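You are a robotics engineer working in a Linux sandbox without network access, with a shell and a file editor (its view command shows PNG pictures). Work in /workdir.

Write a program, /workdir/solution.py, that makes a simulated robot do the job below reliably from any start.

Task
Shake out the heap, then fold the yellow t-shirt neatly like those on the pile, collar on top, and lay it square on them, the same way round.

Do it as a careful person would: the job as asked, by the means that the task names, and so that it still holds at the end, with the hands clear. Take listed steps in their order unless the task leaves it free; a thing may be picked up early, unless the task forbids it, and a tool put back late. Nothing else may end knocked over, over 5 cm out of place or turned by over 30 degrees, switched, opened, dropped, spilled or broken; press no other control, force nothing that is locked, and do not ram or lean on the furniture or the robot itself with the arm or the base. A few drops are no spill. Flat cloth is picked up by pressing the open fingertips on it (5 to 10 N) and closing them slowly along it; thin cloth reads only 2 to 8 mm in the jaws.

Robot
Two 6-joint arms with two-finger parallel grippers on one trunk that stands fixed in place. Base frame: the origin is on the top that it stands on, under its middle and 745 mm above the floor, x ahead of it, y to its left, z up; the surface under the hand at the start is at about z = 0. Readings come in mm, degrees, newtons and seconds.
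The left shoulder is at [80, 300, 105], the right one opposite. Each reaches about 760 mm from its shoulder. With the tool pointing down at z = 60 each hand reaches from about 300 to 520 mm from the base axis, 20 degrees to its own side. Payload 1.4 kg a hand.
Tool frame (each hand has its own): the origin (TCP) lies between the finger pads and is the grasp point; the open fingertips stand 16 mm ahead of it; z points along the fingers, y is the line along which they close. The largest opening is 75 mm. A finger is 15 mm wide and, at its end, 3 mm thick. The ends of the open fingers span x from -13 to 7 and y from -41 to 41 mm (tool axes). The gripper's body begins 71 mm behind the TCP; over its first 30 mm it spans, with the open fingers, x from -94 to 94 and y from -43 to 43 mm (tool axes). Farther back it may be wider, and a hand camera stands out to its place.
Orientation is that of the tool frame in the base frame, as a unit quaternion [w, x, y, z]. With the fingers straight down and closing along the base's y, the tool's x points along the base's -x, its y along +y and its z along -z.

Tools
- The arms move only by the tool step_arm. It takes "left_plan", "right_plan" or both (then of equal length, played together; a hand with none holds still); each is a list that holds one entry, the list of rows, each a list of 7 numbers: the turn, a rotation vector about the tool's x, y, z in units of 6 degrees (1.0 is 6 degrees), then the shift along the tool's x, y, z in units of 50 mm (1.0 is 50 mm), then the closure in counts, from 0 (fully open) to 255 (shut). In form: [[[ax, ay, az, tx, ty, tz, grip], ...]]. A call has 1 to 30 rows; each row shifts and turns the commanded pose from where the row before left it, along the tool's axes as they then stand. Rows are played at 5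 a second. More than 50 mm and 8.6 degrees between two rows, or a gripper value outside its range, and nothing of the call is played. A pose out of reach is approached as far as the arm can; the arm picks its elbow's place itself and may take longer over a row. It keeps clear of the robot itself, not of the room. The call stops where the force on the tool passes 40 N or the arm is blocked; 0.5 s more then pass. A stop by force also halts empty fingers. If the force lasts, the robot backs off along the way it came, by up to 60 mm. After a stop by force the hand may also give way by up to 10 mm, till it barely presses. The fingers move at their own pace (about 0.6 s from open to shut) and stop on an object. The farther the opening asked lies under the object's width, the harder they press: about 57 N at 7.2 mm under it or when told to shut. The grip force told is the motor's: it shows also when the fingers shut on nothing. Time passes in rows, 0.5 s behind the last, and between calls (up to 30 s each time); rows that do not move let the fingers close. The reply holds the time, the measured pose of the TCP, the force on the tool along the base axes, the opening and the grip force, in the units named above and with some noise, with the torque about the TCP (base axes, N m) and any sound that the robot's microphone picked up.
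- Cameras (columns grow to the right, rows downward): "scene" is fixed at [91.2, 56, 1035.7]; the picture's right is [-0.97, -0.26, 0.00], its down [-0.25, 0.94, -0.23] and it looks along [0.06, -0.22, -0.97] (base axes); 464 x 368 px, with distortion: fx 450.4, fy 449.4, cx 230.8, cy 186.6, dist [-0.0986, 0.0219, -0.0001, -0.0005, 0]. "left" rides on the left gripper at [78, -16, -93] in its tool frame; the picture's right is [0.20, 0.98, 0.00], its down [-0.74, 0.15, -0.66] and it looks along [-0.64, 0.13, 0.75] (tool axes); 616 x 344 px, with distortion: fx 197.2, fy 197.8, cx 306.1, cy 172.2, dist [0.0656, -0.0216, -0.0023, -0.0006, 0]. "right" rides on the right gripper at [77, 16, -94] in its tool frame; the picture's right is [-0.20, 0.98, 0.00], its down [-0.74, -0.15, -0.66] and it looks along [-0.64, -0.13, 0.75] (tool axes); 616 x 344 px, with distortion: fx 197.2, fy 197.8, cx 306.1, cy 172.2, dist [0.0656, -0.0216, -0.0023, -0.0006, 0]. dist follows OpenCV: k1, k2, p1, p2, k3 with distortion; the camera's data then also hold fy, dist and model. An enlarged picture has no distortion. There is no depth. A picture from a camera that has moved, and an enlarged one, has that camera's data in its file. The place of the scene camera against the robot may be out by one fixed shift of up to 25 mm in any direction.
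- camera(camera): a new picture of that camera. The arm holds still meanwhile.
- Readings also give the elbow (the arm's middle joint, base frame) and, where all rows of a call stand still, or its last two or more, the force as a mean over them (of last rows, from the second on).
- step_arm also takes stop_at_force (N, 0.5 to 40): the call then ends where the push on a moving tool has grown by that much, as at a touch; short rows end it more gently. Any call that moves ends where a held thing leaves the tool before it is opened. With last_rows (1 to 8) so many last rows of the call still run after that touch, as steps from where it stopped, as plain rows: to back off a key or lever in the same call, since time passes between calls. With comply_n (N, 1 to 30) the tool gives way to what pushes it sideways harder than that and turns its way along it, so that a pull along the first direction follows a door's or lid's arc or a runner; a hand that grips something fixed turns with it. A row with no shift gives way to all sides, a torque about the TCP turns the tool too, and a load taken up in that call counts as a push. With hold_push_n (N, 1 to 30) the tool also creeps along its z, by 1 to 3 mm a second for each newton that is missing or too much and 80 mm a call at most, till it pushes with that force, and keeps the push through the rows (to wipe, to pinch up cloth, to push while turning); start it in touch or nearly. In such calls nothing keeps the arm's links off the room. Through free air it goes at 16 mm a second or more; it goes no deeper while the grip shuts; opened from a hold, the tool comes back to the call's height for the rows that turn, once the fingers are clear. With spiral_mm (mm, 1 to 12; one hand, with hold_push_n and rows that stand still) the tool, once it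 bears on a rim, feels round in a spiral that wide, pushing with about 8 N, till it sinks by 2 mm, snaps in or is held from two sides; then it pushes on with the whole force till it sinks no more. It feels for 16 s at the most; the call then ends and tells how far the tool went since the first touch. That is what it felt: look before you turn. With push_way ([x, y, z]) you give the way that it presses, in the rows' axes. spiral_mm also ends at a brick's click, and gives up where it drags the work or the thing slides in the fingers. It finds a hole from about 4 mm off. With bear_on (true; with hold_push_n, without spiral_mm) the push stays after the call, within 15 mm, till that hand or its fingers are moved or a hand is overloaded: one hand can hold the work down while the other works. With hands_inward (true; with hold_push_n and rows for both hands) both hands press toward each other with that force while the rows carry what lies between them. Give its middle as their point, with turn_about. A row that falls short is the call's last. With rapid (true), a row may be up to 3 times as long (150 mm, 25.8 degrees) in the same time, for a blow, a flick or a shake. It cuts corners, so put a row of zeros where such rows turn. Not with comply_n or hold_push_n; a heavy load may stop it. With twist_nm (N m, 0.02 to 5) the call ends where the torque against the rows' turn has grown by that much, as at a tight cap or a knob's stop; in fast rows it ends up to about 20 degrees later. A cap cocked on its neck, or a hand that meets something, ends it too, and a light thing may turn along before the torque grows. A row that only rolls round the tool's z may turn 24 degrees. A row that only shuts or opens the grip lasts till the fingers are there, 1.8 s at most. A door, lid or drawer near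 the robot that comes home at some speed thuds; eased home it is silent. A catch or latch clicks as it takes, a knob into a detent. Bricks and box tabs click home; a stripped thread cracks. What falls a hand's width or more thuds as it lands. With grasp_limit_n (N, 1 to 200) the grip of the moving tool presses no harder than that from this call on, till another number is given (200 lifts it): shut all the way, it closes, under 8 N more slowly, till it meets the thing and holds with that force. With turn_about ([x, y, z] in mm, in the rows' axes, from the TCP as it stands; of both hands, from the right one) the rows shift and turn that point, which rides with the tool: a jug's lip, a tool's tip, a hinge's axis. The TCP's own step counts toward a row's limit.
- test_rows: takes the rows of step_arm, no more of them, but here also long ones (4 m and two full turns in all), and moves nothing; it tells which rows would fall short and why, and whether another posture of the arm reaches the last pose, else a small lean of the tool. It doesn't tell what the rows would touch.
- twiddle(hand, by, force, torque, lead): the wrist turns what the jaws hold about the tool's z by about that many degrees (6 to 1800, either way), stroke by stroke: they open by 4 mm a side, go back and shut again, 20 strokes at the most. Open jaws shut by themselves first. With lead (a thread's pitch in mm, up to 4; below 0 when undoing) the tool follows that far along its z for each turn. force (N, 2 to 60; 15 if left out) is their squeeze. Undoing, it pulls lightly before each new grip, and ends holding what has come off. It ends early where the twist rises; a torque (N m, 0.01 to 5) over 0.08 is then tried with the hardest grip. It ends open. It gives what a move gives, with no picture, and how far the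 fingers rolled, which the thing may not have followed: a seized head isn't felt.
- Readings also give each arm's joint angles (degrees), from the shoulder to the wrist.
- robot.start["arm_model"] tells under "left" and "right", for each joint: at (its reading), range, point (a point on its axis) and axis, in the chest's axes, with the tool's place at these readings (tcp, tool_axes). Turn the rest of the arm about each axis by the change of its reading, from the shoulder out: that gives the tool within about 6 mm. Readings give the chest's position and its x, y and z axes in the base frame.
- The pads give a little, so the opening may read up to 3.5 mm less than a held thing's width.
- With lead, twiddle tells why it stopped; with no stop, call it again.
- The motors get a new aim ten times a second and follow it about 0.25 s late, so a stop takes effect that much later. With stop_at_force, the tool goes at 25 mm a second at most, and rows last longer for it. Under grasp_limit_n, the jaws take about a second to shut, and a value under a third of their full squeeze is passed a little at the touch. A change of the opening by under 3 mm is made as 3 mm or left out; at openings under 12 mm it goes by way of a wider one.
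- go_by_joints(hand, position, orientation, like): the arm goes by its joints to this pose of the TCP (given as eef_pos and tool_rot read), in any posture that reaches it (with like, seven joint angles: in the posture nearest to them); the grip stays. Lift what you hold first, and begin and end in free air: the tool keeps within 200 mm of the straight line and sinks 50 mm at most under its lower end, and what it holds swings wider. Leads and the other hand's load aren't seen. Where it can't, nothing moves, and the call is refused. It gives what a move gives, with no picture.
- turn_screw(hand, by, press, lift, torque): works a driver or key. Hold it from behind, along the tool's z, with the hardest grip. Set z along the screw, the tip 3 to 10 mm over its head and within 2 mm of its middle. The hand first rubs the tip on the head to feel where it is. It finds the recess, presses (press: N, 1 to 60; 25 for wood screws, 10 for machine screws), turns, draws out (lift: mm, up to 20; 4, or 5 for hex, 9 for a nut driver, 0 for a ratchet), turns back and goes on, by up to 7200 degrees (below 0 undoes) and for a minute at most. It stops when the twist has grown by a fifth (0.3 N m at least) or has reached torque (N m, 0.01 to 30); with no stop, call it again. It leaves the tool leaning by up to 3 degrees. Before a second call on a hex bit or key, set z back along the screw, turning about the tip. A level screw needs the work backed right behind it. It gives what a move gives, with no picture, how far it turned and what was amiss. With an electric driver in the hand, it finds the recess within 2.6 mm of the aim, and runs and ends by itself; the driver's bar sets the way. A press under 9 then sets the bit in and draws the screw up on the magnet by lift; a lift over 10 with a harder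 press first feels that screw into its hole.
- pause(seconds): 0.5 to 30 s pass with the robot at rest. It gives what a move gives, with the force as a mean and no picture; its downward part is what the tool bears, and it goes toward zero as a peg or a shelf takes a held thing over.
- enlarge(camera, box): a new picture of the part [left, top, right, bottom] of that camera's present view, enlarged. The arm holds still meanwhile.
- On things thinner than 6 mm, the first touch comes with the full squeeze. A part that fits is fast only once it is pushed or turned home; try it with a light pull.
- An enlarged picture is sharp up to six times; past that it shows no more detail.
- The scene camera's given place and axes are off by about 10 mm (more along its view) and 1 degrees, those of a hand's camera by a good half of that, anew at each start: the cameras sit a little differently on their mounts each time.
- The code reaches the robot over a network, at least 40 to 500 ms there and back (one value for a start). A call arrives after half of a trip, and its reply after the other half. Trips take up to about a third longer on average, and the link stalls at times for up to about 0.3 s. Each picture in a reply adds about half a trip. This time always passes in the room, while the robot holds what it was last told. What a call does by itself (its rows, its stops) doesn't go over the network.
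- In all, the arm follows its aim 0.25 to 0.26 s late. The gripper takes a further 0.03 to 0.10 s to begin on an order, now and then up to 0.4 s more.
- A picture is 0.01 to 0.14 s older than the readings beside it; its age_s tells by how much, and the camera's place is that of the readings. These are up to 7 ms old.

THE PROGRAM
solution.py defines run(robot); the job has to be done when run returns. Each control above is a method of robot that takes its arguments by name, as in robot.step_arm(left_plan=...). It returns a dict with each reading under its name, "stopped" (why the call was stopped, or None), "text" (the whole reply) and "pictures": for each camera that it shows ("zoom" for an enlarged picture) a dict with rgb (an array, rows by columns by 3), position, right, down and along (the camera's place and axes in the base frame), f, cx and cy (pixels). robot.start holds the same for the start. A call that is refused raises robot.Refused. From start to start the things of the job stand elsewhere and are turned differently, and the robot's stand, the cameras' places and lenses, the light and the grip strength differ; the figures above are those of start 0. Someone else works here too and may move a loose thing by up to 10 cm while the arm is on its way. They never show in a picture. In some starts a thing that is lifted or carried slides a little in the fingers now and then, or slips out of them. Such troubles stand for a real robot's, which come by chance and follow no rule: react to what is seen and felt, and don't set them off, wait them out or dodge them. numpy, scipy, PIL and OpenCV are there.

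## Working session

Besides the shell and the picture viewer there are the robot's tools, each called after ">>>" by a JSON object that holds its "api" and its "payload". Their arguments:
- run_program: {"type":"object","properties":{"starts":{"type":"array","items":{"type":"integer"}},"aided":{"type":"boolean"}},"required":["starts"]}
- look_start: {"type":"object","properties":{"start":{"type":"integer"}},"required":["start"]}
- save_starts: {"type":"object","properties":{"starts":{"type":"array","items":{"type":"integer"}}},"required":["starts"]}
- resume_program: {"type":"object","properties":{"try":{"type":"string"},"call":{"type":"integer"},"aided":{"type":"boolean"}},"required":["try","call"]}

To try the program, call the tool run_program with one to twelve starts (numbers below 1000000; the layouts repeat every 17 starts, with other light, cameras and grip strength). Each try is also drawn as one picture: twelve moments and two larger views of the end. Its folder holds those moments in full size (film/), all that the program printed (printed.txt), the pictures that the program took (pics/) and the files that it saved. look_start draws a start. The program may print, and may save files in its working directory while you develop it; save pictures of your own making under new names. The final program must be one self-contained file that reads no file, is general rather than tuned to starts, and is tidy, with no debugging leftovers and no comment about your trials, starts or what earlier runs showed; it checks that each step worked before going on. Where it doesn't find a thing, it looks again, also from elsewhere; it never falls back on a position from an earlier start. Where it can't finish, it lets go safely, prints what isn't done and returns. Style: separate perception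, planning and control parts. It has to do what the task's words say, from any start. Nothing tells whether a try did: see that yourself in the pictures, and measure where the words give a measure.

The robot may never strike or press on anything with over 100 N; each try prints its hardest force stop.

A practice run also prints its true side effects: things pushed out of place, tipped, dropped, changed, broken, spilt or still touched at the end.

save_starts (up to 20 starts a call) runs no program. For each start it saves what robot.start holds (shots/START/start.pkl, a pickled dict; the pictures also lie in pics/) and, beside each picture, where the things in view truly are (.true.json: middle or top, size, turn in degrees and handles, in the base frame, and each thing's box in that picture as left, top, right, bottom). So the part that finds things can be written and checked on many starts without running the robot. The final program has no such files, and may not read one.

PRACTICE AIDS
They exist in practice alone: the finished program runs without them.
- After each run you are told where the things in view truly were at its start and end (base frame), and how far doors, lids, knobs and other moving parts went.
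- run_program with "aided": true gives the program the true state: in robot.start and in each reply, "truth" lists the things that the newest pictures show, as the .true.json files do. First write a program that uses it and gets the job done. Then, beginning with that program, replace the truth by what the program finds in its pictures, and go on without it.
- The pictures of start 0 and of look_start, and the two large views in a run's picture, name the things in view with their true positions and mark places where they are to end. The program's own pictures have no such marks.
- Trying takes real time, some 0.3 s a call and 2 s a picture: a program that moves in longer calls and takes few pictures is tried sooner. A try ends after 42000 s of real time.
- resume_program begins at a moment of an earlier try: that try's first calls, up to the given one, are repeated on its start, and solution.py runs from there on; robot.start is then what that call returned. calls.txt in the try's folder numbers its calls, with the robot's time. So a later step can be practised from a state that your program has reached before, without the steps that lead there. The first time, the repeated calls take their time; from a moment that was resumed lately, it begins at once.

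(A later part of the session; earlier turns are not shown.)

```bash
cd /workdir; cat src/h_moves.py src/f_station.py
```

```text
from f_station import *
# =============================================================================
# Control: handling the cloth and the pile
# =============================================================================

PILE_PRESS, STUCK = 22.0, 14.0


def stiffness(hand, point):
    """How many newtons the fingertips press for each mm that they are aimed below the table."""
    return np.interp(np.linalg.norm(point[:2] - foot(hand)), [170, 260, 350, 450, 560], [4.5, 2.8, 2.4, 1.8, 1.0])


class Handler:
    """Pinches cloth, and hangs, lays and carries it; slides the pile."""

    def __init__(self, station):
        self.station, self.arms, self.cell = station, station.arms, station.cell
        self.alarmed = False

    def press(self, poses, force, opening=None):
        """Sets the fingertips down at these poses, pressing with about that force."""
        arms, stiff = self.arms, {hand: stiffness(hand, p) for hand, p in poses.items()}
        paths = {hand: np.vstack([arms.now[hand], (arms.now[hand] + p) / 2, p + np.c_[[14, 5, 2 - force / stiff[hand]]] * UP])
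                 for hand, p in poses.items()}
        for _ in range(4):
            with contextlib.suppress(Bumped):
                arms.play(paths, opening)
            amiss = {hand: force - arms.force(hand)[2] for hand in poses}
            paths = {hand: arms.now[hand] - np.c_[[0, min(0.8 * lack / stiff[hand], 6)]] * UP
                     for hand, lack in amiss.items() if not -5 < lack < 3.5}
            if not paths:
                return

    def hover(self, poses, opening, height=135.0):
        """Brings the hands over these poses."""
        for paths in approach(self.cell, self.arms.now, poses, height):
            self.arms.play(paths, opening)

    def lag(self, hand, grip):
        """How far the fingertips trail their aim in the direction of the grip's sweep, as a shift that would make up for it."""
        aim = self.arms.now[hand]
        inward = -grip.sense(aim[3]) * direction(aim[3] + 90)
        return (tips_of(aim) - tips_of(self.arms.measured(hand)))[:2] @ inward, np.r_[inward, np.zeros(4)]

    def shut(self, grips, paths, opening):
        """Shuts the fingers along the paths; where the sweeping one sticks to the table, it is eased until it slides."""
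        arms, scoops = self.arms, [hand for hand in paths if grips[hand].sweep]
        paths = {hand: path - path[0] + arms.now[hand] for hand, path in paths.items()}
        before = {hand: self.lag(hand, grips[hand])[0] for hand in scoops}
        arms.play({hand: path[:3] for hand, path in paths.items()}, {hand: opening[hand] * CLOSING[1:3, 0] for hand in paths})
        for _ in range(3):
            easing = {}
            for hand in scoops:
                lag, inward = self.lag(hand, grips[hand])
                short = lag - before[hand] - (arms.now[hand] - paths[hand][2]) @ inward
                self.station.robot.note('mid', hand, round(before[hand], 1), round(lag, 1), 'short', round(short, 1), arms.force(hand), arms.gap(hand))  # DEV
                if short > STUCK:
                    rise = 0.35 * max(arms.force(hand)[2], 6) / stiffness(hand, arms.now[hand])
                    easing[hand] = arms.now[hand] + np.c_[[0, 0.7, 1]] * rise * UP + np.c_[[0, 0, 0.4]] * short * inward
            if not easing:
                break
            arms.play(easing)
        fade = np.linspace(1, [0, 0, 0.5, 0, 0, 0], len(CLOSING) - 2)
        arms.play({hand: path[2:] + fade * (arms.now[hand] - path[2]) for hand, path in paths.items()},
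                  {hand: opening[hand] * CLOSING[3:, 0] for hand in paths})

    def pinch(self, grips, closed):
        """Closes the fingers along the table; a hand that gets too few layers tries once more, farther in."""
        arms, hands = self.arms, list(grips)
        paths = {hand: grip.closing(closed[hand]) for hand, grip in grips.items()}
        opening = {hand: grip.width(closed[hand]) for hand, grip in grips.items()}
        middle = np.mean([grip.point for grip in grips.values()], 0)
        for force in (11.0, 13.0):
            landing = {hand: paths[hand][0] for hand in hands}
            if force > 11:
                arms.grip({hand: max(arms.gap(hand), 12.0) for hand in hands})
                self.station.rise(hands, 25.0)
                self.hover(landing, opening, 0.0)
            self.press(landing, force)
            with contextlib.suppress(Bumped):
                self.shut(grips, {hand: paths[hand] for hand in hands}, opening)
            for hand in hands:
                grip, lag = grips[hand], self.lag(hand, grips[hand])[0]
                self.station.robot.note('pinched', hand, type(grip).__name__, round(grip.opening), 'lag', round(lag, 1), 'gap', arms.gap(hand), tips_of(arms.measured(hand)) - np.r_[grip.point, 0])  # DEV
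                inward = 4 * unit(middle - grip.point) - 5 * grip.outward
                more_dip = np.clip((12 - lag) / 4, -2.5, 2.5) * (grip.dip > 0)
                paths[hand] = grip.closing(closed[hand] + np.r_[inward, np.zeros(4)], more_dip)
                opening[hand] += 12.0
            hands = [hand for hand in hands if not arms.holds(hand) or arms.gap(hand) < grips[hand].gap]
            if not hands:
                return
        if any(not arms.holds(hand) or arms.gap(hand) < 0.6 * grips[hand].gap for hand in hands):
            self.let_go({hand: grip.outward for hand, grip in grips.items()})
            raise Missed("the fingers did not catch the cloth")

    def take(self, ways, cloth):
        """Makes the pinch of the first of these ways that the hands can get to, and gives that way."""
        for way in ways:
            grips, closed = way[:2]
            try:
                self.hover({hand: grip.closing(closed[hand])[0] for hand, grip in grips.items()},
                           {hand: grip.width(closed[hand]) for hand, grip in grips.items()})
            except NoWay:
                continue
            self.alarmed = not self.alarmed and cloth.has_left(TableMap([self.station.scene()]))
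            if self.alarmed:
                raise Missed("the shirt has been moved")
            self.station.robot.note('take', closed, {h: p[-1] for h, p in way[2].items()})  # DEV
            self.pinch(grips, closed)
            self.station.robot.probe('pinched', closed)  # DEV
            return way
        raise NoWay("the hands cannot get to the cloth")

    def let_go(self, ways):
        """Opens the fingers so that only the one on the given side moves, strokes the cloth down that way, and lifts them."""
        arms = self.arms
        slipped = [arms.gap(hand) for hand in ways]  # DEV
        self.station.robot.probe('held', ways, True)  # DEV
        for opening in (48, 34, 20, 8):
            keys = {hand: leaving(arms.now[hand], way, opening) for hand, way in ways.items()}
            opened = {hand: np.linspace(arms.now[hand], poses[0], 4) for hand, poses in keys.items()}
            paths = self.cell.rows({**arms.now, **{hand: poses[0] for hand, poses in keys.items()}},
                                   {hand: poses[1:] for hand, poses in keys.items()}, (), 22.0, 20.0)
            if paths and self.cell.worst_strain(arms.now, opened) < 1.3:
                break
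        arms.play(opened, {hand: max(opening, 30) * np.array([0.4, 0.75, 1.0]) + arms.gap(hand) for hand in ways})
        self.station.robot.note('opened', opening, slipped)  # DEV
        self.station.robot.probe('opened', ways)  # DEV
        if paths:
            arms.play(paths)
        else:
            self.station.rise(ways)

    def put_down(self):
        """Lowers what the hands may still hold, and lets go of it."""
        arms = self.arms
        hands = list(filter(arms.holds, SIDE))
        if not hands:
            return
        with contextlib.suppress(NoWay, Slipped):
            if len(hands) == 1 and arms.now[hands[0]][2] > 150:
                self.station.park([OTHER[hands[0]]])
                arms.play(draping(self.cell, arms.now, hands[0]))
        with contextlib.suppress(Slipped):
            self.station.rise(hands, min(PILE_TOP + 50 - min(arms.now[hand][2] for hand in hands), -1.0))
        arms.grip({hand: 40.0 for hand in hands})
        self.station.rise(hands)

    def carry(self, options, cloth, pace=40.0):
        """Makes the first set of simultaneous moves that can be made; if the cloth slips, it is taken back to where it lay."""
        grips, _, paths, courses = self.take((way for moves in options for way in carries(self.cell, self.arms.now, moves, pace)), cloth)
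        try:
            if self.station.robot.stage == '5' and V.get('stop'):  # DEV
                top = np.flatnonzero(sum(path[:, 2] for path in paths.values()) > 440)[-2]  # DEV
                self.arms.play({hand: path[:top] for hand, path in paths.items()})  # DEV
                self.station.robot.probe('top', paths)  # DEV
                paths = {hand: path[top - 1:] for hand, path in paths.items()}  # DEV
            self.arms.play(paths)
        except (Slipped, Bumped) as trouble:
            with contextlib.suppress(Slipped, Bumped):
                self.arms.play(self.arms.way_back)
            self.let_go({hand: grip.outward for hand, grip in grips.items()})
            raise Missed(trouble)
        self.let_go({hand: unit(course[-1, :2] - course[-2, :2]) for hand, course in courses.items()})

    def stretch(self, hang, widest):
        """Draws the raised hands apart until the cloth is taut."""
        hang.span = widest
        self.arms.move(sequence(hang.aloft(565, HANG_HEIGHT)), pace=10, stop_at_force=7)
        left, right = (tips_of(self.arms.measured(hand)) for hand in SIDE)
        hang.span = np.linalg.norm(left - right) - 12

    def shake_out(self, pairs, cloth, lay):
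        """Holds the cloth up by the first pair of grips that can be made, shakes it and lays it out."""
        ways = (way for grips in pairs for way in lifts(self.cell, self.arms.now, grips, lay.widest))
        _, _, paths, hang = self.take(ways, cloth)
        try:
            self.arms.play(paths)
            if lay.widest:
                self.stretch(hang, lay.widest)
            self.station.robot.note('span', hang.span)  # DEV
            self.arms.play(hang.laying(self.arms.now, lay))
        except Slipped:
            self.put_down()
            raise
        self.let_go({hand: direction(lay.stroke * side) for hand, side in SIDE.items()})

    def slide(self, hand, path):
        """Presses the open fingers on the pile and takes it along the path, making up for the arm's give."""
        arms = self.arms
        self.hover({hand: path[0]}, {hand: OPEN}, 190.0)
        arms.play({hand: np.linspace(arms.now[hand], path[0], 4)})
        arms.play({hand: np.vstack([np.tile(path[0], (7, 1)), path])}, hold_push_n=PILE_PRESS)
        for _ in range(2):
            lag = path[-1, :2] - arms.measured(hand)[:2]
            if np.linalg.norm(lag) > 10:
                self.push_by(hand, lag)
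        self.push_by(hand, arms.measured(hand)[:2] - arms.now[hand][:2])
        self.station.rise([hand], 65.0)
        arms.settle(hand)

    def push_by(self, hand, shift):
        shares = np.linspace(0, 1, 2 + int(np.linalg.norm(shift) / 15))[:, None]
        self.arms.play({hand: self.arms.now[hand] + shares * np.r_[shift, np.zeros(4)]}, hold_push_n=PILE_PRESS)
from d_calib import *
from e_arms import *
from i_plans import *
# =============================================================================
# Control: looking and calibrating
# =============================================================================

GLANCES = ((380, 320, 90, 40), (360, 310, 105, 45), (380, 280, 45, 20))
SPOTS = ((385, 250, None), (370, 250, -90), (460, 240, 0), (470, 180, None), (430, 110, 80), (480, -40, -40),
         (320, -130, 30), (270, 30, -20), (380, 20, -90))


class Station:
    """The robot's senses and its basic moves."""

    def __init__(self, robot):
        self.robot = robot
        self.arms = Arms(robot)
        self.cell = self.arms.cell
        self.calibration = Calibration(View(robot.start["pictures"]["scene"]))

    def travel(self, targets, height=130.0, opening=None):
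        """Brings empty hands to new poses over the top of what lies on the table."""
        for more in (0.0, 60.0):
            legs = self.cell.route(self.arms.now, targets, height + more)
            if legs is None:
                break
            with contextlib.suppress(Bumped):
                for paths in legs:
                    self.arms.play(paths, opening)
                return
        raise NoWay(f"no clear path for the {' and '.join(targets)} hand")

    def rise(self, hands, height=60.0):
        """Moves the hands straight up, or down if the height is below 0, as far as there is room."""
        for share in (1.0, 0.6, 0.3):
            with contextlib.suppress(NoWay):
                return self.arms.move({hand: [self.arms.now[hand] + share * height * UP] for hand in hands}, pace=20.0)

    def park(self, hands=tuple(SIDE)):
        away = {hand: park_pose(hand) for hand in hands if abs(self.arms.now[hand] - park_pose(hand)).max() > 25}
        if away:
            self.travel(away)

    def stand_clear(self, hand):
        """Takes both hands away from the pile while it stands before this one."""
        self.travel({hand: pose([300, 480 * SIDE[hand]], 170, 40 * SIDE[hand], 20), OTHER[hand]: park_pose(OTHER[hand])}, 170)

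    def withdraw(self):
        self.travel({hand: park_pose(hand) + 100 * (side == self.cell.open_side) * UP for hand, side in SIDE.items()}, 170,
                    dict.fromkeys(SIDE, OPEN))

    def other_arm(self, hand):
        return self.cell.obstacle(OTHER[hand], self.arms.now[OTHER[hand]])

    def picture(self, camera):
        return self.robot.camera(camera=camera)["pictures"][camera]

    def scene(self):
        return self.calibration.scene_view(self.picture("scene"))

    def zoom(self, scene, middle, scale):
        half = scene.size / scale / 2
        middle = np.clip(middle, half, scene.size - half)
        box = [int(round(v)) for v in (*(middle - half), *(middle + half))]
        return self.calibration.scene_view(self.robot.enlarge(camera="scene", box=box)["pictures"]["zoom"])

    def hand_view(self, hand):
        return self.calibration.hand_view(self.picture(hand), hand, self.arms.read(hand), self.arms.gap(hand))

    def view_from_above(self, hand, point, radius=PILE_RADIUS):
        for target in viewing_poses(self.cell, hand, point, radius, self.other_arm(hand)):
            with contextlib.suppress(NoWay):
                self.travel({hand: target}, 190, {hand: 0.0})
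                return self.hand_view(hand)
        raise NoWay("the hand's camera cannot get over what it should see")

    def scene_map(self, colour, z, scale=3.2):
        """The level z, from the scene picture and enlarged tiles of the shirt of that colour."""
        scene = self.scene()
        pixels = scene.pixels(at_height(Cloth([TableMap([scene], z)], colour).outline, z))
        low, high = np.maximum(pixels.min(0) - 6, 0), np.minimum(pixels.max(0) + 6, scene.size)
        counts = np.ceil((high - low) / (scene.size / scale - 3)).astype(int)
        tiles = [self.zoom(scene, low + (high - low) * (np.array(tile) + 0.5) / counts, scale) for tile in np.ndindex(*counts)]
        return TableMap([scene, *tiles], z)

    def look(self, z=4.0):
        """The yellow shirt on the table; a hand's camera shows what the scene camera's view cuts off."""
        self.park()
        maps = [self.scene_map(yellow, z)]
        cloth = Cloth(maps)
        for _ in range(2):
            cut = cloth.outline[largest_patch(~lookup(cloth.seen, cloth.outline))]
            if len(cut) < 25:
                break
            point = cut.mean(0) + 30 * unit(cut.mean(0) - cloth.centre)
            hand = "left" if point[1] + 100 * self.cell.open_side > 0 else "right"
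            with contextlib.suppress(NoWay):
                maps.append(TableMap([self.view_from_above(hand, point, 70.0)], z))
                cloth = Cloth(maps)
                self.park()
        return cloth

    def look_at_pile(self, hand, place, colour, z):
        """The top shirt of the pile near a place; that hand's camera shows what the scene camera cannot."""
        maps, rim = [], place + PILE_RADIUS * direction(np.arange(0, 360, 30)).T
        if abs(place[1]) < 380:
            with contextlib.suppress(Setback):
                self.stand_clear(hand)
                maps.append(self.scene_map(colour, z))
        if not maps or not lookup(maps[0].seen, rim).all():
            maps.append(TableMap([self.view_from_above(hand, place)], z))
        return Cloth(maps, colour)

    def spot_pile(self):
        """Glances to both sides with the hand cameras; gives the hand on the pile's side and about where the pile is."""
        for x, y, spin, way in GLANCES:
            self.travel({hand: np.array([x, y * side, 150, spin * side, *(60 * direction(way * side))])
                         for hand, side in SIDE.items()})
            found = {hand: patch_in(View(self.picture(hand)), pink, PILE_TOP + 20) for hand in SIDE}
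            self.robot.note('spotted', found)  # DEV
            hand = max(found, key=lambda hand: found[hand][0])
            if found[hand][0] > 3000:
                way = found[hand][1] - foot(hand)
                return hand, foot(hand) + np.clip(np.linalg.norm(way), 300, 400) * unit(way)
        raise Setback("the pile is nowhere to be seen")

    def touch_table(self, hand):
        """Lowers the shut fingers until they meet the table."""
        above = self.arms.now[hand] - (tips_of(self.arms.now[hand])[2] - 34) * UP
        if self.arms.now[hand][2] > above[2] + 10:
            self.arms.move({hand: [above]}, pace=20.0, firm=[0])
        self.arms.play({hand: above - np.linspace(0, tips_of(above)[2] + 16, 12)[:, None] * UP}, stop_at_force=6)
        tcp, axes = self.arms.read(hand)
        if self.arms.reading["stopped"] and tcp[2] + FINGERTIP * axes[2, 2] < 30:
            self.calibration.add_touch(hand, (tcp, axes))

    def sight_fingertips(self, hand, scene):
        tool, tip = self.arms.read(hand), tips_of(self.arms.now[hand])
        if scene.shows(tip, 4):
            zoom = self.zoom(scene, scene.pixels(tip), 4.5)
            pixel = find_fingertips(zoom, *tool)
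            if pixel is not None:
                self.calibration.add_sighting(hand, tool, zoom.rays(pixel)[0])

    def calibrate(self, pile):
        """Shows the fingertips to the scene camera and touches the table with them, clear of shirt and pile."""
        self.park()
        scene = self.scene()
        cloth = Cloth([TableMap([scene])])
        for hand, side in SIDE.items():
            for x, y, way in SPOTS:
                spot = np.array([x, y * side])
                bare = lookup(cloth.inside, spot) < -85
                tip = np.array([*spot, (36.0 if way is None else 70.0) if bare else 150.0])
                if way is None:
                    target = on_tips(pose(spot, tip[2], bearing(spot - foot(hand)), 6.0)) if bare else None
                else:
                    target = showing_pose(self.cell, hand, tip, way * side, scene.position, self.other_arm(hand))
                if target is None:
                    continue
                balls = self.cell.obstacle(hand, target)[0]
                over = np.maximum(lookup(cloth.inside, balls) + 30, PILE_RADIUS - np.linalg.norm(balls[:, :2] - pile, axis=1))
                if bare and ((balls[:, 2] - BALL_RADII < 100) & (over + BALL_RADII > 0))[:-1].any():
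                    bare, target = False, target + (150.0 - tip[2]) * UP
                with contextlib.suppress(Setback):
                    self.travel({hand: target}, opening={hand: 0.0})
                    if way is not None:
                        self.sight_fingertips(hand, scene)
                    if bare:
                        self.touch_table(hand)
            self.park([hand])
        self.calibration.fit()
        self.arms.set_offsets(self.calibration.offsets)

    def survey(self, cloth, frame, count):
        """Betters the calibration by looking at the shirt's flat edge with the hands' cameras."""
        points, outward = flat_edge(cloth, frame)
        if len(points) < 25:
            return
        shots = {hand: [] for hand in SIDE}
        for hand in SIDE:
            for target in survey_poses(self.cell, hand, self.arms.now, points, outward, count):
                with contextlib.suppress(NoWay):
                    self.travel({hand: target}, 90, {hand: OPEN})
                    shots[hand].append((self.arms.read(hand), self.picture(hand)))
            self.park([hand])
        self.calibration.add_survey(shots, points, outward)
        self.arms.set_offsets(self.calibration.offsets)
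        self.robot.keep('state', self.cell.offsets, self.calibration.values)  # DEV
        self.robot.note('survey', [len(e) for e in self.calibration.evidence.values()], self.calibration.values * Calibration.SPREAD)  # DEV
```

```bash
cd /workdir; cat src/c_reach.py src/e_arms.py
```

```text
from g_shirt import *
# =============================================================================
# Planning: the arms' reach and paths
# =============================================================================
# A pose is (x, y, z, spin, lean_x, lean_y): the tool points down, is spun about the
# vertical, and is then leant so that the fingers point towards (lean_x, lean_y).

UPPER_ARM, FOREARM, FOREARM_OFFSET, WRIST_LINK = 264.0, 245.0, 60.0, 74.0
TOOL_LENGTH, TOOL_OFFSET, FINGERTIP, OPEN, EMPTY_GAP = 166.3, 44.0, 16.0, 75.0, 0.4
SHOULDER_HEIGHT, SHOULDER_OFFSET = 105.0, 20.0
JOINT_LIMITS = np.array([[-140.0, -60.0, 0.0, -85.5, -78.0, -115.0], [140.0, 115.0, 170.0, 85.5, 78.0, 115.0]])
UP = np.array([0.0, 0.0, 1.0, 0.0, 0.0, 0.0])
LEAN_STEP = 6.0
LEANS = np.stack(np.meshgrid(*[np.arange(-120.0, 121.0, LEAN_STEP)] * 2, indexing="ij"), -1)


def foot(hand):
    return np.array([60.0, 300.0 * SIDE[hand]])


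def pose(xy, z, spin, tilt=0.0):
    """A pose whose fingers close along a level line, tilted about that line."""
    return np.array([xy[0], xy[1], z, spin, *(tilt * direction(spin))])


def tool_axes(poses):
    poses = np.asarray(poses, float)
    flat = poses.reshape(-1, 6)
    spin = np.radians(flat[:, 3])
    down = np.zeros((len(flat), 3, 3))
    down[:, 0, 0], down[:, 1, 0] = -np.cos(spin), -np.sin(spin)
    down[:, 0, 1], down[:, 1, 1] = -np.sin(spin), np.cos(spin)
    down[:, 2, 2] = -1.0
    lean = Rotation.from_rotvec(np.c_[flat[:, 5], -flat[:, 4], np.zeros(len(flat))], degrees=True)
    return (lean.as_matrix() @ down).reshape(poses.shape[:-1] + (3, 3))


def on_tips(poses):
    """The poses moved back so that the fingertips, not the TCP, are at their points."""
    poses = np.array(poses, float)
    axes = tool_axes(poses)
    poses[..., :3] -= FINGERTIP * axes[..., 2]
    poses[..., 2] += 5.5 * abs(axes[..., 2, 0])
    return poses


def tips_of(poses):
    return poses[..., :3] + FINGERTIP * tool_axes(poses)[..., 2]


def stroked(poses, shift, cant):
    """The poses with their fingertips shifted along the line of closing, and canted farther that way."""
    line, poses = direction(poses[..., 3] + 90).T, poses.copy()
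    poses[..., :2] += (shift - FINGERTIP * np.radians(cant)) * line
    poses[..., 4:] += cant * line
    return poses


def obliquity(skew):
    """How much longer a stroke has to be that is turned by that angle."""
    return 1 / np.maximum(abs(np.cos(np.radians(skew))), 0.75)


def pose_from_axes(position, axes, near_spin):
    lean = unit(axes[:2, 2]) * np.degrees(np.arccos(np.clip(-axes[2, 2], -1, 1)))
    down = Rotation.from_rotvec([-lean[1], lean[0], 0.0], degrees=True).as_matrix() @ axes
    return np.array([*position, near_spin + wrap(bearing(-down[:2, 0]) - near_spin), *lean])


def dot(a, b):
    return np.einsum("...i,...i", a, b)


def arm_plane(swing):
    """The level directions along and across the arm, and a function for the directions in its plane."""
    out = np.stack([np.cos(swing), np.sin(swing), np.zeros_like(swing)], -1)
    across = np.stack([-out[..., 1], out[..., 0], out[..., 2]], -1)
    return out, across, lambda angle: np.sin(angle)[..., None] * out + np.cos(angle)[..., None] * UP[:3]


def joint_angles(hand, tcp, axes):
    """Inverse kinematics: the six joint angles in radians, and the room left to full stretch and to the arm's axis."""
    x, y, z = axes[..., 0], axes[..., 1], axes[..., 2]
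    rel = tcp - TOOL_OFFSET * x - TOOL_LENGTH * z - [*foot(hand), SHOULDER_HEIGHT]
    swing = np.arctan2(rel[..., 1], rel[..., 0])
    out, across, ray = arm_plane(swing)
    pitch = np.arctan2(-z[..., 2], dot(z, out))
    radius = np.hypot(rel[..., 0], rel[..., 1])
    r, h = radius - SHOULDER_OFFSET - WRIST_LINK * np.cos(pitch), rel[..., 2] + WRIST_LINK * np.sin(pitch)
    span, fore = np.hypot(r, h), np.hypot(FOREARM, FOREARM_OFFSET)
    bend = np.arccos(np.clip((span**2 - UPPER_ARM**2 - fore**2) / (2 * UPPER_ARM * fore), -1, 1))
    shoulder = np.arctan2(r, h) - np.arctan2(fore * np.sin(bend), UPPER_ARM + fore * np.cos(bend))
    elbow = bend + np.arctan2(FOREARM_OFFSET, FOREARM)
    back = ray(pitch)
    angles = [swing, shoulder, elbow, pitch - shoulder - elbow + np.pi / 2, np.arcsin(np.clip(dot(z, across), -1, 1)),
              np.arctan2(dot(y, back), -dot(x, back))]
    return np.stack(angles, -1), np.minimum((UPPER_ARM + fore - 5 - span) / 2, (radius - 70) / 4)


def linkage(hand, angles):
    """Forward kinematics: the TCP, the tool's axes, and the centres of balls that cover the arm."""
    swing, shoulder, elbow, nod, yaw, roll = np.moveaxis(angles, -1, 0)
    out, across, ray = arm_plane(swing)
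    base = np.array([*foot(hand), SHOULDER_HEIGHT])
    joint = base + SHOULDER_OFFSET * out + UPPER_ARM * ray(shoulder)
    along, ahead, back = ray(shoulder + elbow), ray(shoulder + elbow + nod), ray(shoulder + elbow + nod - np.pi / 2)
    bar = joint + FOREARM_OFFSET * ray(shoulder + elbow - np.pi / 2)
    wrist = bar + FOREARM * along + WRIST_LINK * ahead
    yaw, roll = yaw[..., None], roll[..., None]
    z, aside = np.cos(yaw) * ahead + np.sin(yaw) * across, np.cos(yaw) * across - np.sin(yaw) * ahead
    x, y = np.sin(roll) * aside - np.cos(roll) * back, np.cos(roll) * aside + np.sin(roll) * back
    tcp = wrist + TOOL_OFFSET * x + TOOL_LENGTH * z
    balls = [joint, bar + 54 * along, bar + 140 * along, bar + FOREARM * along, wrist + 65 * back, wrist,
             tcp - TOOL_OFFSET * x - 100 * z, tcp + 78 * x - 16 * SIDE[hand] * y - 93 * z, tcp - 20 * x - 45 * z,
             (base + joint) / 2]
    return tcp, np.stack([x, y, z], -1), np.stack(balls, -2)


def offset_tool(hand, tcp, axes, offsets):
    """Where the tool is when each joint is turned on by its offset."""
    angles = joint_angles(hand, tcp, axes)[0]
    moved, turned_axes, _ = linkage(hand, angles + offsets)
    return tcp + moved - linkage(hand, angles)[0], turned_axes


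BALL_RADII = np.array([57.0, 50.0, 42.0, 48.0, 44.0, 40.0, 58.0, 30.0, 38.0, 48.0])
ARM_GAP = 22.0
HAND_BALLS, HAND_RADII, CAMERA_BALL = slice(6, 9), np.array([60.0, 30.0, 55.0]), 7


def resample(path, ticks):
    return np.stack([np.interp(ticks, np.arange(len(path)), column) for column in path.T], 1)


class Cell:
    """The space that the arms keep to: off the wall ahead, the mast, and the wall and shelf at the sides."""
    FRONT, BACK, FLANK = 630.0, -170.0, 425.0
    EAVES, HEADROOM = 188.0, np.array([400.0, 388.0, 378.0, 372.0, 362.0, 362.0, 345.0, 380.0, 365.0, 400.0])

    def __init__(self):
        self.open_side, self.pile = 0.0, None
        self.offsets = {hand: np.zeros(6) for hand in SIDE}

    def clearance(self, hand, balls):
        x, y, z = balls[..., 0], balls[..., 1], balls[..., 2]
        aside = np.where(y * self.open_side > 0, 0.0, abs(y)) + BALL_RADII
        room = np.minimum.reduce([
            self.FRONT - x - BALL_RADII, x - BALL_RADII - self.BACK, self.FLANK - aside,
            np.maximum(self.EAVES - aside, self.HEADROOM - z), np.hypot(x, y) - BALL_RADII - 35.0, z - BALL_RADII + 8.0])
        if self.pile:
            beside = np.maximum(abs(self.pile.local(balls[..., :2]) - FOLDED_MIDDLE) - FOLDED_SIZE / 2, 0)
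            room = np.minimum(room, np.hypot(np.linalg.norm(beside, axis=-1), np.maximum(z - PILE_TOP, 0)) - BALL_RADII + 4.0)
        grip = balls[..., HAND_BALLS, :]
        x, y, z = grip[..., 0], grip[..., 1], grip[..., 2]
        base = np.array([*foot(hand), 105.0])
        upper = balls[..., :1, :] - base
        share = np.clip(((grip - base) * upper).sum(-1) / (upper**2).sum(-1), 0, 1)
        beyond_plate = np.maximum(abs(np.stack([x, abs(y), z], -1) - [60.0, 300.0, 0.0]) - [36.0, 100.0, 20.0], 0)
        own = np.minimum.reduce([
            np.linalg.norm(grip - base - share[..., None] * upper, axis=-1) - 72.0,
            np.hypot(np.hypot(x - 60.0, abs(y) - 300.0), np.maximum(z - 105.0, 0)) - 76.0,
            np.linalg.norm(beyond_plate, axis=-1) - 38.0,
            np.hypot(np.maximum(np.hypot(x, y) - 55.0, 0), np.maximum(z - 30.0, 0)) - 35.0]) - HAND_RADII
        return np.minimum(room.min(-1), own.min(-1))

    def strain(self, hand, poses, other=None):
        """0 where a pose is comfortable, 1 at the edge of what is allowed, and more beyond it."""
        angles, room = joint_angles(hand, poses[..., :3], tool_axes(poses))
        motors = np.degrees(angles - self.offsets[hand])
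        room = np.minimum(room, np.minimum(motors - JOINT_LIMITS[0], JOINT_LIMITS[1] - motors).min(-1))
        balls = linkage(hand, angles)[2]
        gap = self.clearance(hand, balls)
        if other is not None:
            centres, radii = other
            square = ((balls**2).sum(-1)[..., None] + (centres**2).sum(-1)[..., None, :]
                      - 2 * balls @ np.swapaxes(centres, -1, -2))
            between = np.sqrt(np.maximum(square, 0)) - BALL_RADII[:, None] - radii
            gap = np.minimum(gap, between.min((-1, -2)) - ARM_GAP)
        return np.maximum(np.maximum(1 - room / 5.0, 1 - gap / 10.0), 0.0)

    @staticmethod
    def obstacle(hand, poses):
        return linkage(hand, joint_angles(hand, poses[..., :3], tool_axes(poses))[0])[2], BALL_RADII

    def choices(self, hand, tip, spin, slack=(0, 0), cants=(0.0,), lean=(0.0, 0.0), stroke=(0.0, 0.0)):
        """Poses with the fingertips at a point that can also make a stroke along the line of closing.

        Gives pairs of poses, before and after that, and their costs, cheapest first. A cant raises one of the fingers.
        """
        heading = bearing(tip[:2] - foot(hand))
        spins, tilt, cant = np.reshape(np.meshgrid(spin + np.arange(min(slack), max(slack) + 1, 9), range(-52, 45, 8), cants), (3, -1))
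        leans = tilt * direction(spins) + cant * direction(spins + 90)
        poses = on_tips(np.c_[np.tile(tip, (len(spins), 1)), spins, leans.T])
        pairs = np.stack([poses, stroked(poses, stroke[0] * obliquity(spins - spin)[:, None], stroke[1]) - 4 * UP], 1)
        strain = self.strain(hand, pairs).max(1)
        cost = (4 * strain**2 + 1.5 * np.minimum(self.strain(hand, pairs[:, 1] + 70 * UP), 1) + ((spins - spin) / 27)**2
                + ((poses[:, 4:] - lean)**2).sum(1) / 40**2 + ((spins - heading) / 110)**2)
        order = [k for k in np.argsort(cost) if strain[k] < 0.85 and abs(spins[k] - heading) < 160]
        return pairs[order], cost[order]

    def gaps(self, lefts, rights):
        """The gap between the arms for each pose of the left hand with each pose of the right one."""
        others = self.obstacle("right", rights)[0].reshape(-1, 3)
        return np.array([(cdist(balls, others).reshape(len(balls), len(rights), -1) - BALL_RADII[:, None, None] - BALL_RADII)
                         .min((0, 2)) for balls in self.obstacle("left", lefts)[0]])

    def matches(self, choices, now):
        """Ways to pick one pose for each hand with the arms clear of each other, as (cost, poses), cheapest first."""
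        both = {hand: choices.get(hand, (np.tile(now[hand], (1, 2, 1)), np.zeros(1))) for hand in SIDE}
        (lefts, left_cost), (rights, right_cost) = both.values()
        if not len(lefts) or not len(rights):
            return []
        gap = np.minimum(*(self.gaps(lefts[:, k], rights[:, k]) for k in (0, 1)))
        cost = np.where(gap > ARM_GAP + 3, left_cost[:, None] + right_cost + np.maximum(2.5 - gap / 20, 0), np.inf)
        best = zip(*np.unravel_index(np.argsort(cost, axis=None)[:40], cost.shape))
        return [(cost[i, j], {hand: both[hand][0][k, 0] for hand, k in zip(SIDE, (i, j)) if hand in choices})
                for i, j in best if np.isfinite(cost[i, j])]

    def lean_path(self, hand, path, firm, other):
        """Leans the tool along a path as little as is needed; `firm` marks poses to be kept as they are."""
        if self.strain(hand, path, other).max() < 0.7:
            return path
        shape = LEANS.shape[:2]
        effort = (LEANS**2).sum(-1) / 900.0
        steps = [(i, j) for i in (-1, 0, 1) for j in (-1, 0, 1)]
        pinned = np.flatnonzero(firm)
        total, trace = np.zeros(shape), []
        for k, p in enumerate(path):
            trial = np.broadcast_to(p, shape + (6,)).copy()
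            trial[..., 4:] += LEANS
            usable = abs(LEANS).max(-1) <= LEAN_STEP * abs(pinned - k).min()
            usable &= (np.linalg.norm(trial[..., 4:], axis=-1) < 112) & (trial[..., 4:] @ unit(p[:2] - foot(hand)) > -45)
            usable |= effort == 0
            strain = self.strain(hand, trial[usable], (other[0][k], other[1]))
            cost = np.full(shape, 1e9)
            cost[usable] = effort[usable] + 10 * strain**2 + 300 * np.maximum(strain - 0.8, 0)
            padded = np.pad(total, 1, constant_values=1e12)
            options = np.stack([padded[1 + i:1 + i + shape[0], 1 + j:1 + j + shape[1]] + 1.0 * (i * i + j * j)
                                for i, j in steps])
            trace.append(options.argmin(0))
            total = cost + options.min(0)
        node, leans = np.unravel_index(total.argmin(), shape), []
        for came in trace[::-1]:
            leans.append(LEANS[node])
            node = tuple(np.add(node, steps[came[node]]))
        rough, smooth = path.copy(), path.copy()
        rough[:, 4:] += leans[::-1]
        smooth[:, 4:] += ndimage.gaussian_filter1d(np.array(leans[::-1]), 1.2, axis=0, mode="nearest")
        fine = (self.strain(hand, smooth, other) < np.maximum(self.strain(hand, rough, other), 0.8)) & ~firm
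        return np.where(fine[:, None], smooth, rough)

    def worst_strain(self, now, paths):
        """The highest strain on the paths, not counting a strain that they start with and ease."""
        worst = 0.0
        for hand, path in paths.items():
            strain = self.strain(hand, path, self.obstacle(OTHER[hand], paths.get(OTHER[hand], now[OTHER[hand]])))
            eased = np.flatnonzero(strain <= 0.9)
            worst = max(worst, strain[eased[0] if len(eased) else -1:].max(), 2 * (strain.max() - max(strain[0], 0.5)))
        return worst

    def plan(self, now, keys, firm_keys=(), step=16.0):
        """Fine paths through each moving hand's key poses, where the keys lie on them, and their worst strain."""
        keys = {hand: np.vstack([now[hand], *way]) for hand, way in keys.items()}
        counts = np.ceil(np.maximum(spacing(keys, step, step / 2), 1e-3))
        marks = np.r_[0, np.cumsum(counts)].astype(int)
        ticks = np.arange(marks[-1] + 1)
        firm = np.isin(ticks, [0, *marks[1:][list(firm_keys)]])
        paths = {hand: np.tile(now[hand], (len(ticks), 1)) for hand in SIDE}
        for hand, way in keys.items():
            paths[hand] = resample(way, np.interp(ticks, marks, np.arange(len(marks))))
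        order = sorted(keys, key=lambda hand: SIDE[hand] * self.open_side)
        for hand in order:
            other = paths[OTHER[hand]]
            first_of_two = len(order) == 2 and hand == order[0]
            obstacle = (other[:, None, :3], np.array([55.0])) if first_of_two else self.obstacle(OTHER[hand], other)
            paths[hand] = self.lean_path(hand, paths[hand], firm, obstacle)
        if len(order) == 2 and self.worst_strain(now, paths) > 1.0:
            for hand in order:
                paths[hand] = self.lean_path(hand, paths[hand], firm, self.obstacle(OTHER[hand], paths[OTHER[hand]]))
        paths = {hand: paths[hand] for hand in keys}
        return paths, marks, self.worst_strain(now, paths)

    def caution(self, now, paths):
        """For each step of the paths, 0 where the arms are far apart, rising to 1 where they pass closely."""
        left, right = (self.obstacle(hand, paths.get(hand, now[hand][None]))[0] for hand in SIDE)
        gap = (np.linalg.norm(left[:, :, None] - right[:, None], axis=-1) - BALL_RADII[:, None] - BALL_RADII).min((1, 2))
        return np.interp(np.minimum(gap[1:], gap[:-1]), [ARM_GAP + 10, ARM_GAP + 45], [1, 0])

    def rows(self, now, keys, firm_keys, pace, turn_pace):
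        """Clear paths with one pose a row, or None. `pace` is in mm a row: one value, or one for each key."""
        for step in (16.0, 7.0):
            paths, marks, strain = self.plan(now, keys, firm_keys, step)
            if strain <= 1.0:
                break
        else:
            return None
        least = self.caution(now, paths) * spacing(paths, 32.0, 10.0)
        for slowing in (1.0, 0.6, 0.35):
            ticks = [0.0]
            for first, last, speed in zip(marks, marks[1:], np.broadcast_to(pace, len(marks) - 1)):
                part = {hand: path[first:last + 1] for hand, path in paths.items()}
                length = np.r_[0, np.cumsum(np.maximum(spacing(part, speed, turn_pace), least[first:last]) + 1e-9)] / slowing
                ticks += list(first + np.interp(np.linspace(0, length[-1], max(int(length[-1] + 0.95), 1) + 1)[1:],
                                                length, np.arange(len(length))))
            coarse = {hand: resample(path, ticks) for hand, path in paths.items()}
            between = {hand: resample(path, np.arange(0, len(path) - 0.9, 0.25)) for hand, path in coarse.items()}
            if self.worst_strain(now, between) <= 1.1:
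                return coarse
        return paths

    def hop(self, now, targets, height, detour):
        keys = {}
        for hand, target in targets.items():
            first, last = (p + max(height - p[2], 0.0) * UP for p in (now[hand], target))
            middle = (first + last) / 2
            middle[:2] += detour * ([420.0, 130.0 * SIDE[hand]] - middle[:2])
            keys[hand] = [first, middle, last, target]
        fresh = [k for k in range(4) if k == 3 or (detour or k != 1) and any(
            abs(way[k] - (way[3] if k else now[hand])).max() > 1 for hand, way in keys.items())]
        return self.rows(now, {hand: [way[k] for k in fresh] for hand, way in keys.items()}, [-1], 85.0, 20.0)

    def route(self, now, targets, height):
        """Legs that bring empty hands to their targets, together or one after the other, or None."""
        for level, detour in ((height, 0.0), (0.7 * height, 0.0), (height, 1.0), (0.7 * height, 0.7), (0.0, 0.0), (0.0, 0.7)):
            paths = self.hop(now, targets, level, detour)
            if paths is not None:
                return [paths]
        for hand in targets if len(targets) == 2 else ():
            first = self.route(now, {hand: targets[hand]}, height)
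            second = first and self.route({**now, hand: targets[hand]}, {OTHER[hand]: targets[OTHER[hand]]}, height)
            if second:
                return first + second
        return None


def spacing(paths, pace, turn_pace):
    """How many rows each step of these simultaneous paths takes."""
    steps = np.array([np.diff(path, axis=0) for path in paths.values()])
    return np.maximum(np.linalg.norm(steps[..., :3], axis=-1) / pace,
                      np.linalg.norm(steps[..., 3:], axis=-1) / turn_pace).max(0)
from c_reach import *
# =============================================================================
# Control: the arms
# =============================================================================


class Arms:
    """Keeps the commanded poses of both hands and plays planned paths."""

    def __init__(self, robot):
        self.robot = robot
        self.cell = Cell()
        self.reading = robot.start
        self.aim = {hand: self.read(hand) for hand in SIDE}
        self.now = {hand: self.true_pose(hand, self.aim[hand], 0.0) for hand in SIDE}
        self.opening = {hand: OPEN for hand in SIDE}
        self.way_back = {}

    def read(self, hand):
        """The TCP and the tool's axes as the motors tell them."""
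        return (np.array(self.reading[hand + "_eef_pos"]),
                Rotation.from_quat(self.reading[hand + "_tool_rot"], scalar_first=True).as_matrix())

    def true_pose(self, hand, tool, near_spin):
        return pose_from_axes(*offset_tool(hand, *tool, self.cell.offsets[hand]), near_spin)

    def measured(self, hand):
        return self.true_pose(hand, self.read(hand), self.now[hand][3])

    def set_offsets(self, offsets):
        self.cell.offsets = offsets
        self.now = {hand: self.true_pose(hand, self.aim[hand], self.now[hand][3]) for hand in SIDE}

    def gap(self, hand):
        return self.reading[hand + "_finger_gap"]

    def holds(self, hand):
        return self.opening[hand] == 0 and self.gap(hand) >= EMPTY_GAP

    def force(self, hand):
        return np.array(self.reading[hand + "_contact_force"])

    def move(self, keys, pace=70.0, firm=(), opening=None, turn_pace=20.0, **options):
        """Moves the hands through their key poses, `pace` mm a row."""
        paths = self.cell.rows(self.now, keys, firm, pace, turn_pace)
        if paths is None:
            raise NoWay(f"no clear path for the {' and '.join(keys)} hand")
        self.play(paths, opening, **options)

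    def play(self, paths, opening=None, **options):
        """Plays paths that begin at the present poses; `opening` gives a hand one opening, or one a row."""
        count = len(next(iter(paths.values()))) - 1
        gaps = {hand: np.broadcast_to((opening or {}).get(hand, self.opening[hand]), count) for hand in paths}
        done, restarts, holding = 0, 0, list(filter(self.holds, paths))
        while done < count:
            part = {hand: np.vstack([self.now[hand], path[done + 1:done + 25]]) for hand, path in paths.items()}
            played, trouble = self.send(part, {hand: gaps[hand][done:done + 24] for hand in paths}, options)
            done += played
            self.way_back = {hand: np.vstack([self.now[hand], path[max(done - 1, 0)::-1]]) for hand, path in paths.items()}
            if any(self.opening[hand] == 0 and not self.holds(hand) for hand in holding):
                raise Slipped("the shirt slipped from the fingers")
            if trouble and "left the tool" in trouble and restarts < 5:
                restarts += 1
            elif trouble and "stop_at_force" in options:
                return
            elif trouble and "out of reach" in trouble and restarts < 5:
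                restarts, done = restarts + 1, done + 1
            elif trouble:
                raise (Bumped if "force" in trouble else Setback)(trouble)

    def send(self, paths, gaps, options):
        """One call of step_arm: gives the number of rows that were played in full, and what cut it short."""
        cuts = np.ceil(spacing(paths, 140.0, 18.0) * 0.8 + 1e-6)
        for path in paths.values():
            turns = Rotation.from_matrix(tool_axes(path))
            cuts = np.maximum.reduce([cuts, np.ceil(np.degrees((turns[:-1].inv() * turns[1:]).magnitude()) / 23.5),
                                      np.ceil(np.linalg.norm(np.diff(path[:, :3], axis=0), axis=1) / 140.0)])
        cuts = cuts[np.cumsum(cuts) <= 30]
        ticks = np.interp(np.arange(cuts.sum() + 1), np.r_[0, np.cumsum(cuts)], np.arange(len(cuts) + 1))
        rows, aims = {}, {}
        for hand, path in paths.items():
            path = resample(path, ticks)
            points, axes = offset_tool(hand, path[:, :3], tool_axes(path), -self.cell.offsets[hand])
            points[0], axes[0] = self.aim[hand]
            aims[hand], turns = (points[-1], axes[-1]), Rotation.from_matrix(axes)
            rows[hand] = np.c_[(turns[:-1].inv() * turns[1:]).as_rotvec(degrees=True) / 6.0,
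                               turns[:-1].inv().apply(np.diff(points, axis=0)) / 50.0,
                               np.round(255 * (1 - np.clip(gaps[hand][ticks[:-1].astype(int)] / OPEN, 0, 1)))]
        every = np.vstack(list(rows.values()))
        if np.linalg.norm(every[:, :3], axis=1).max() > 1.42 or np.linalg.norm(every[:, 3:6], axis=1).max() > 0.99:
            options = dict(options, rapid=True)
        self.reading = self.robot.step_arm(**{hand + "_plan": [part.tolist()] for hand, part in rows.items()}, **options)
        short = [line for line in self.reading["text"].splitlines() if "out of reach" in line]
        trouble = self.reading["stopped"] or (short[0] if short else None)
        played = len(cuts)
        if trouble:
            row = re.search(r"row (\d+)", trouble)
            played = int(ticks[min(int(row.group(1)), len(ticks) - 1) - 1]) if row else played - 1
        for hand, path in paths.items():
            self.aim[hand] = self.read(hand) if trouble else aims[hand]
            self.now[hand] = self.measured(hand) if trouble else path[played].copy()
            self.opening[hand] = float(gaps[hand][min(played, len(cuts) - 1)])
        return played, trouble

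    def grip(self, opening, **options):
        self.play({hand: np.tile(self.now[hand], (2, 1)) for hand in opening}, opening, **options)

    def settle(self, hand):
        """Sets the robot's aim to the pose kept here, from which it has crept while pushing."""
        tcp, axes = self.aim[hand]
        try:
            self.reading = self.robot.go_by_joints(
                hand=hand, position=tcp.tolist(), orientation=Rotation.from_matrix(axes).as_quat(scalar_first=True).tolist(),
                like=self.reading[hand + "_joint angles"])
        except self.robot.Refused as refusal:
            self.robot.note('refused', refusal)  # DEV
            self.aim[hand] = (self.read(hand)[0], axes)
            self.now[hand] = self.true_pose(hand, self.aim[hand], self.now[hand][3])
```

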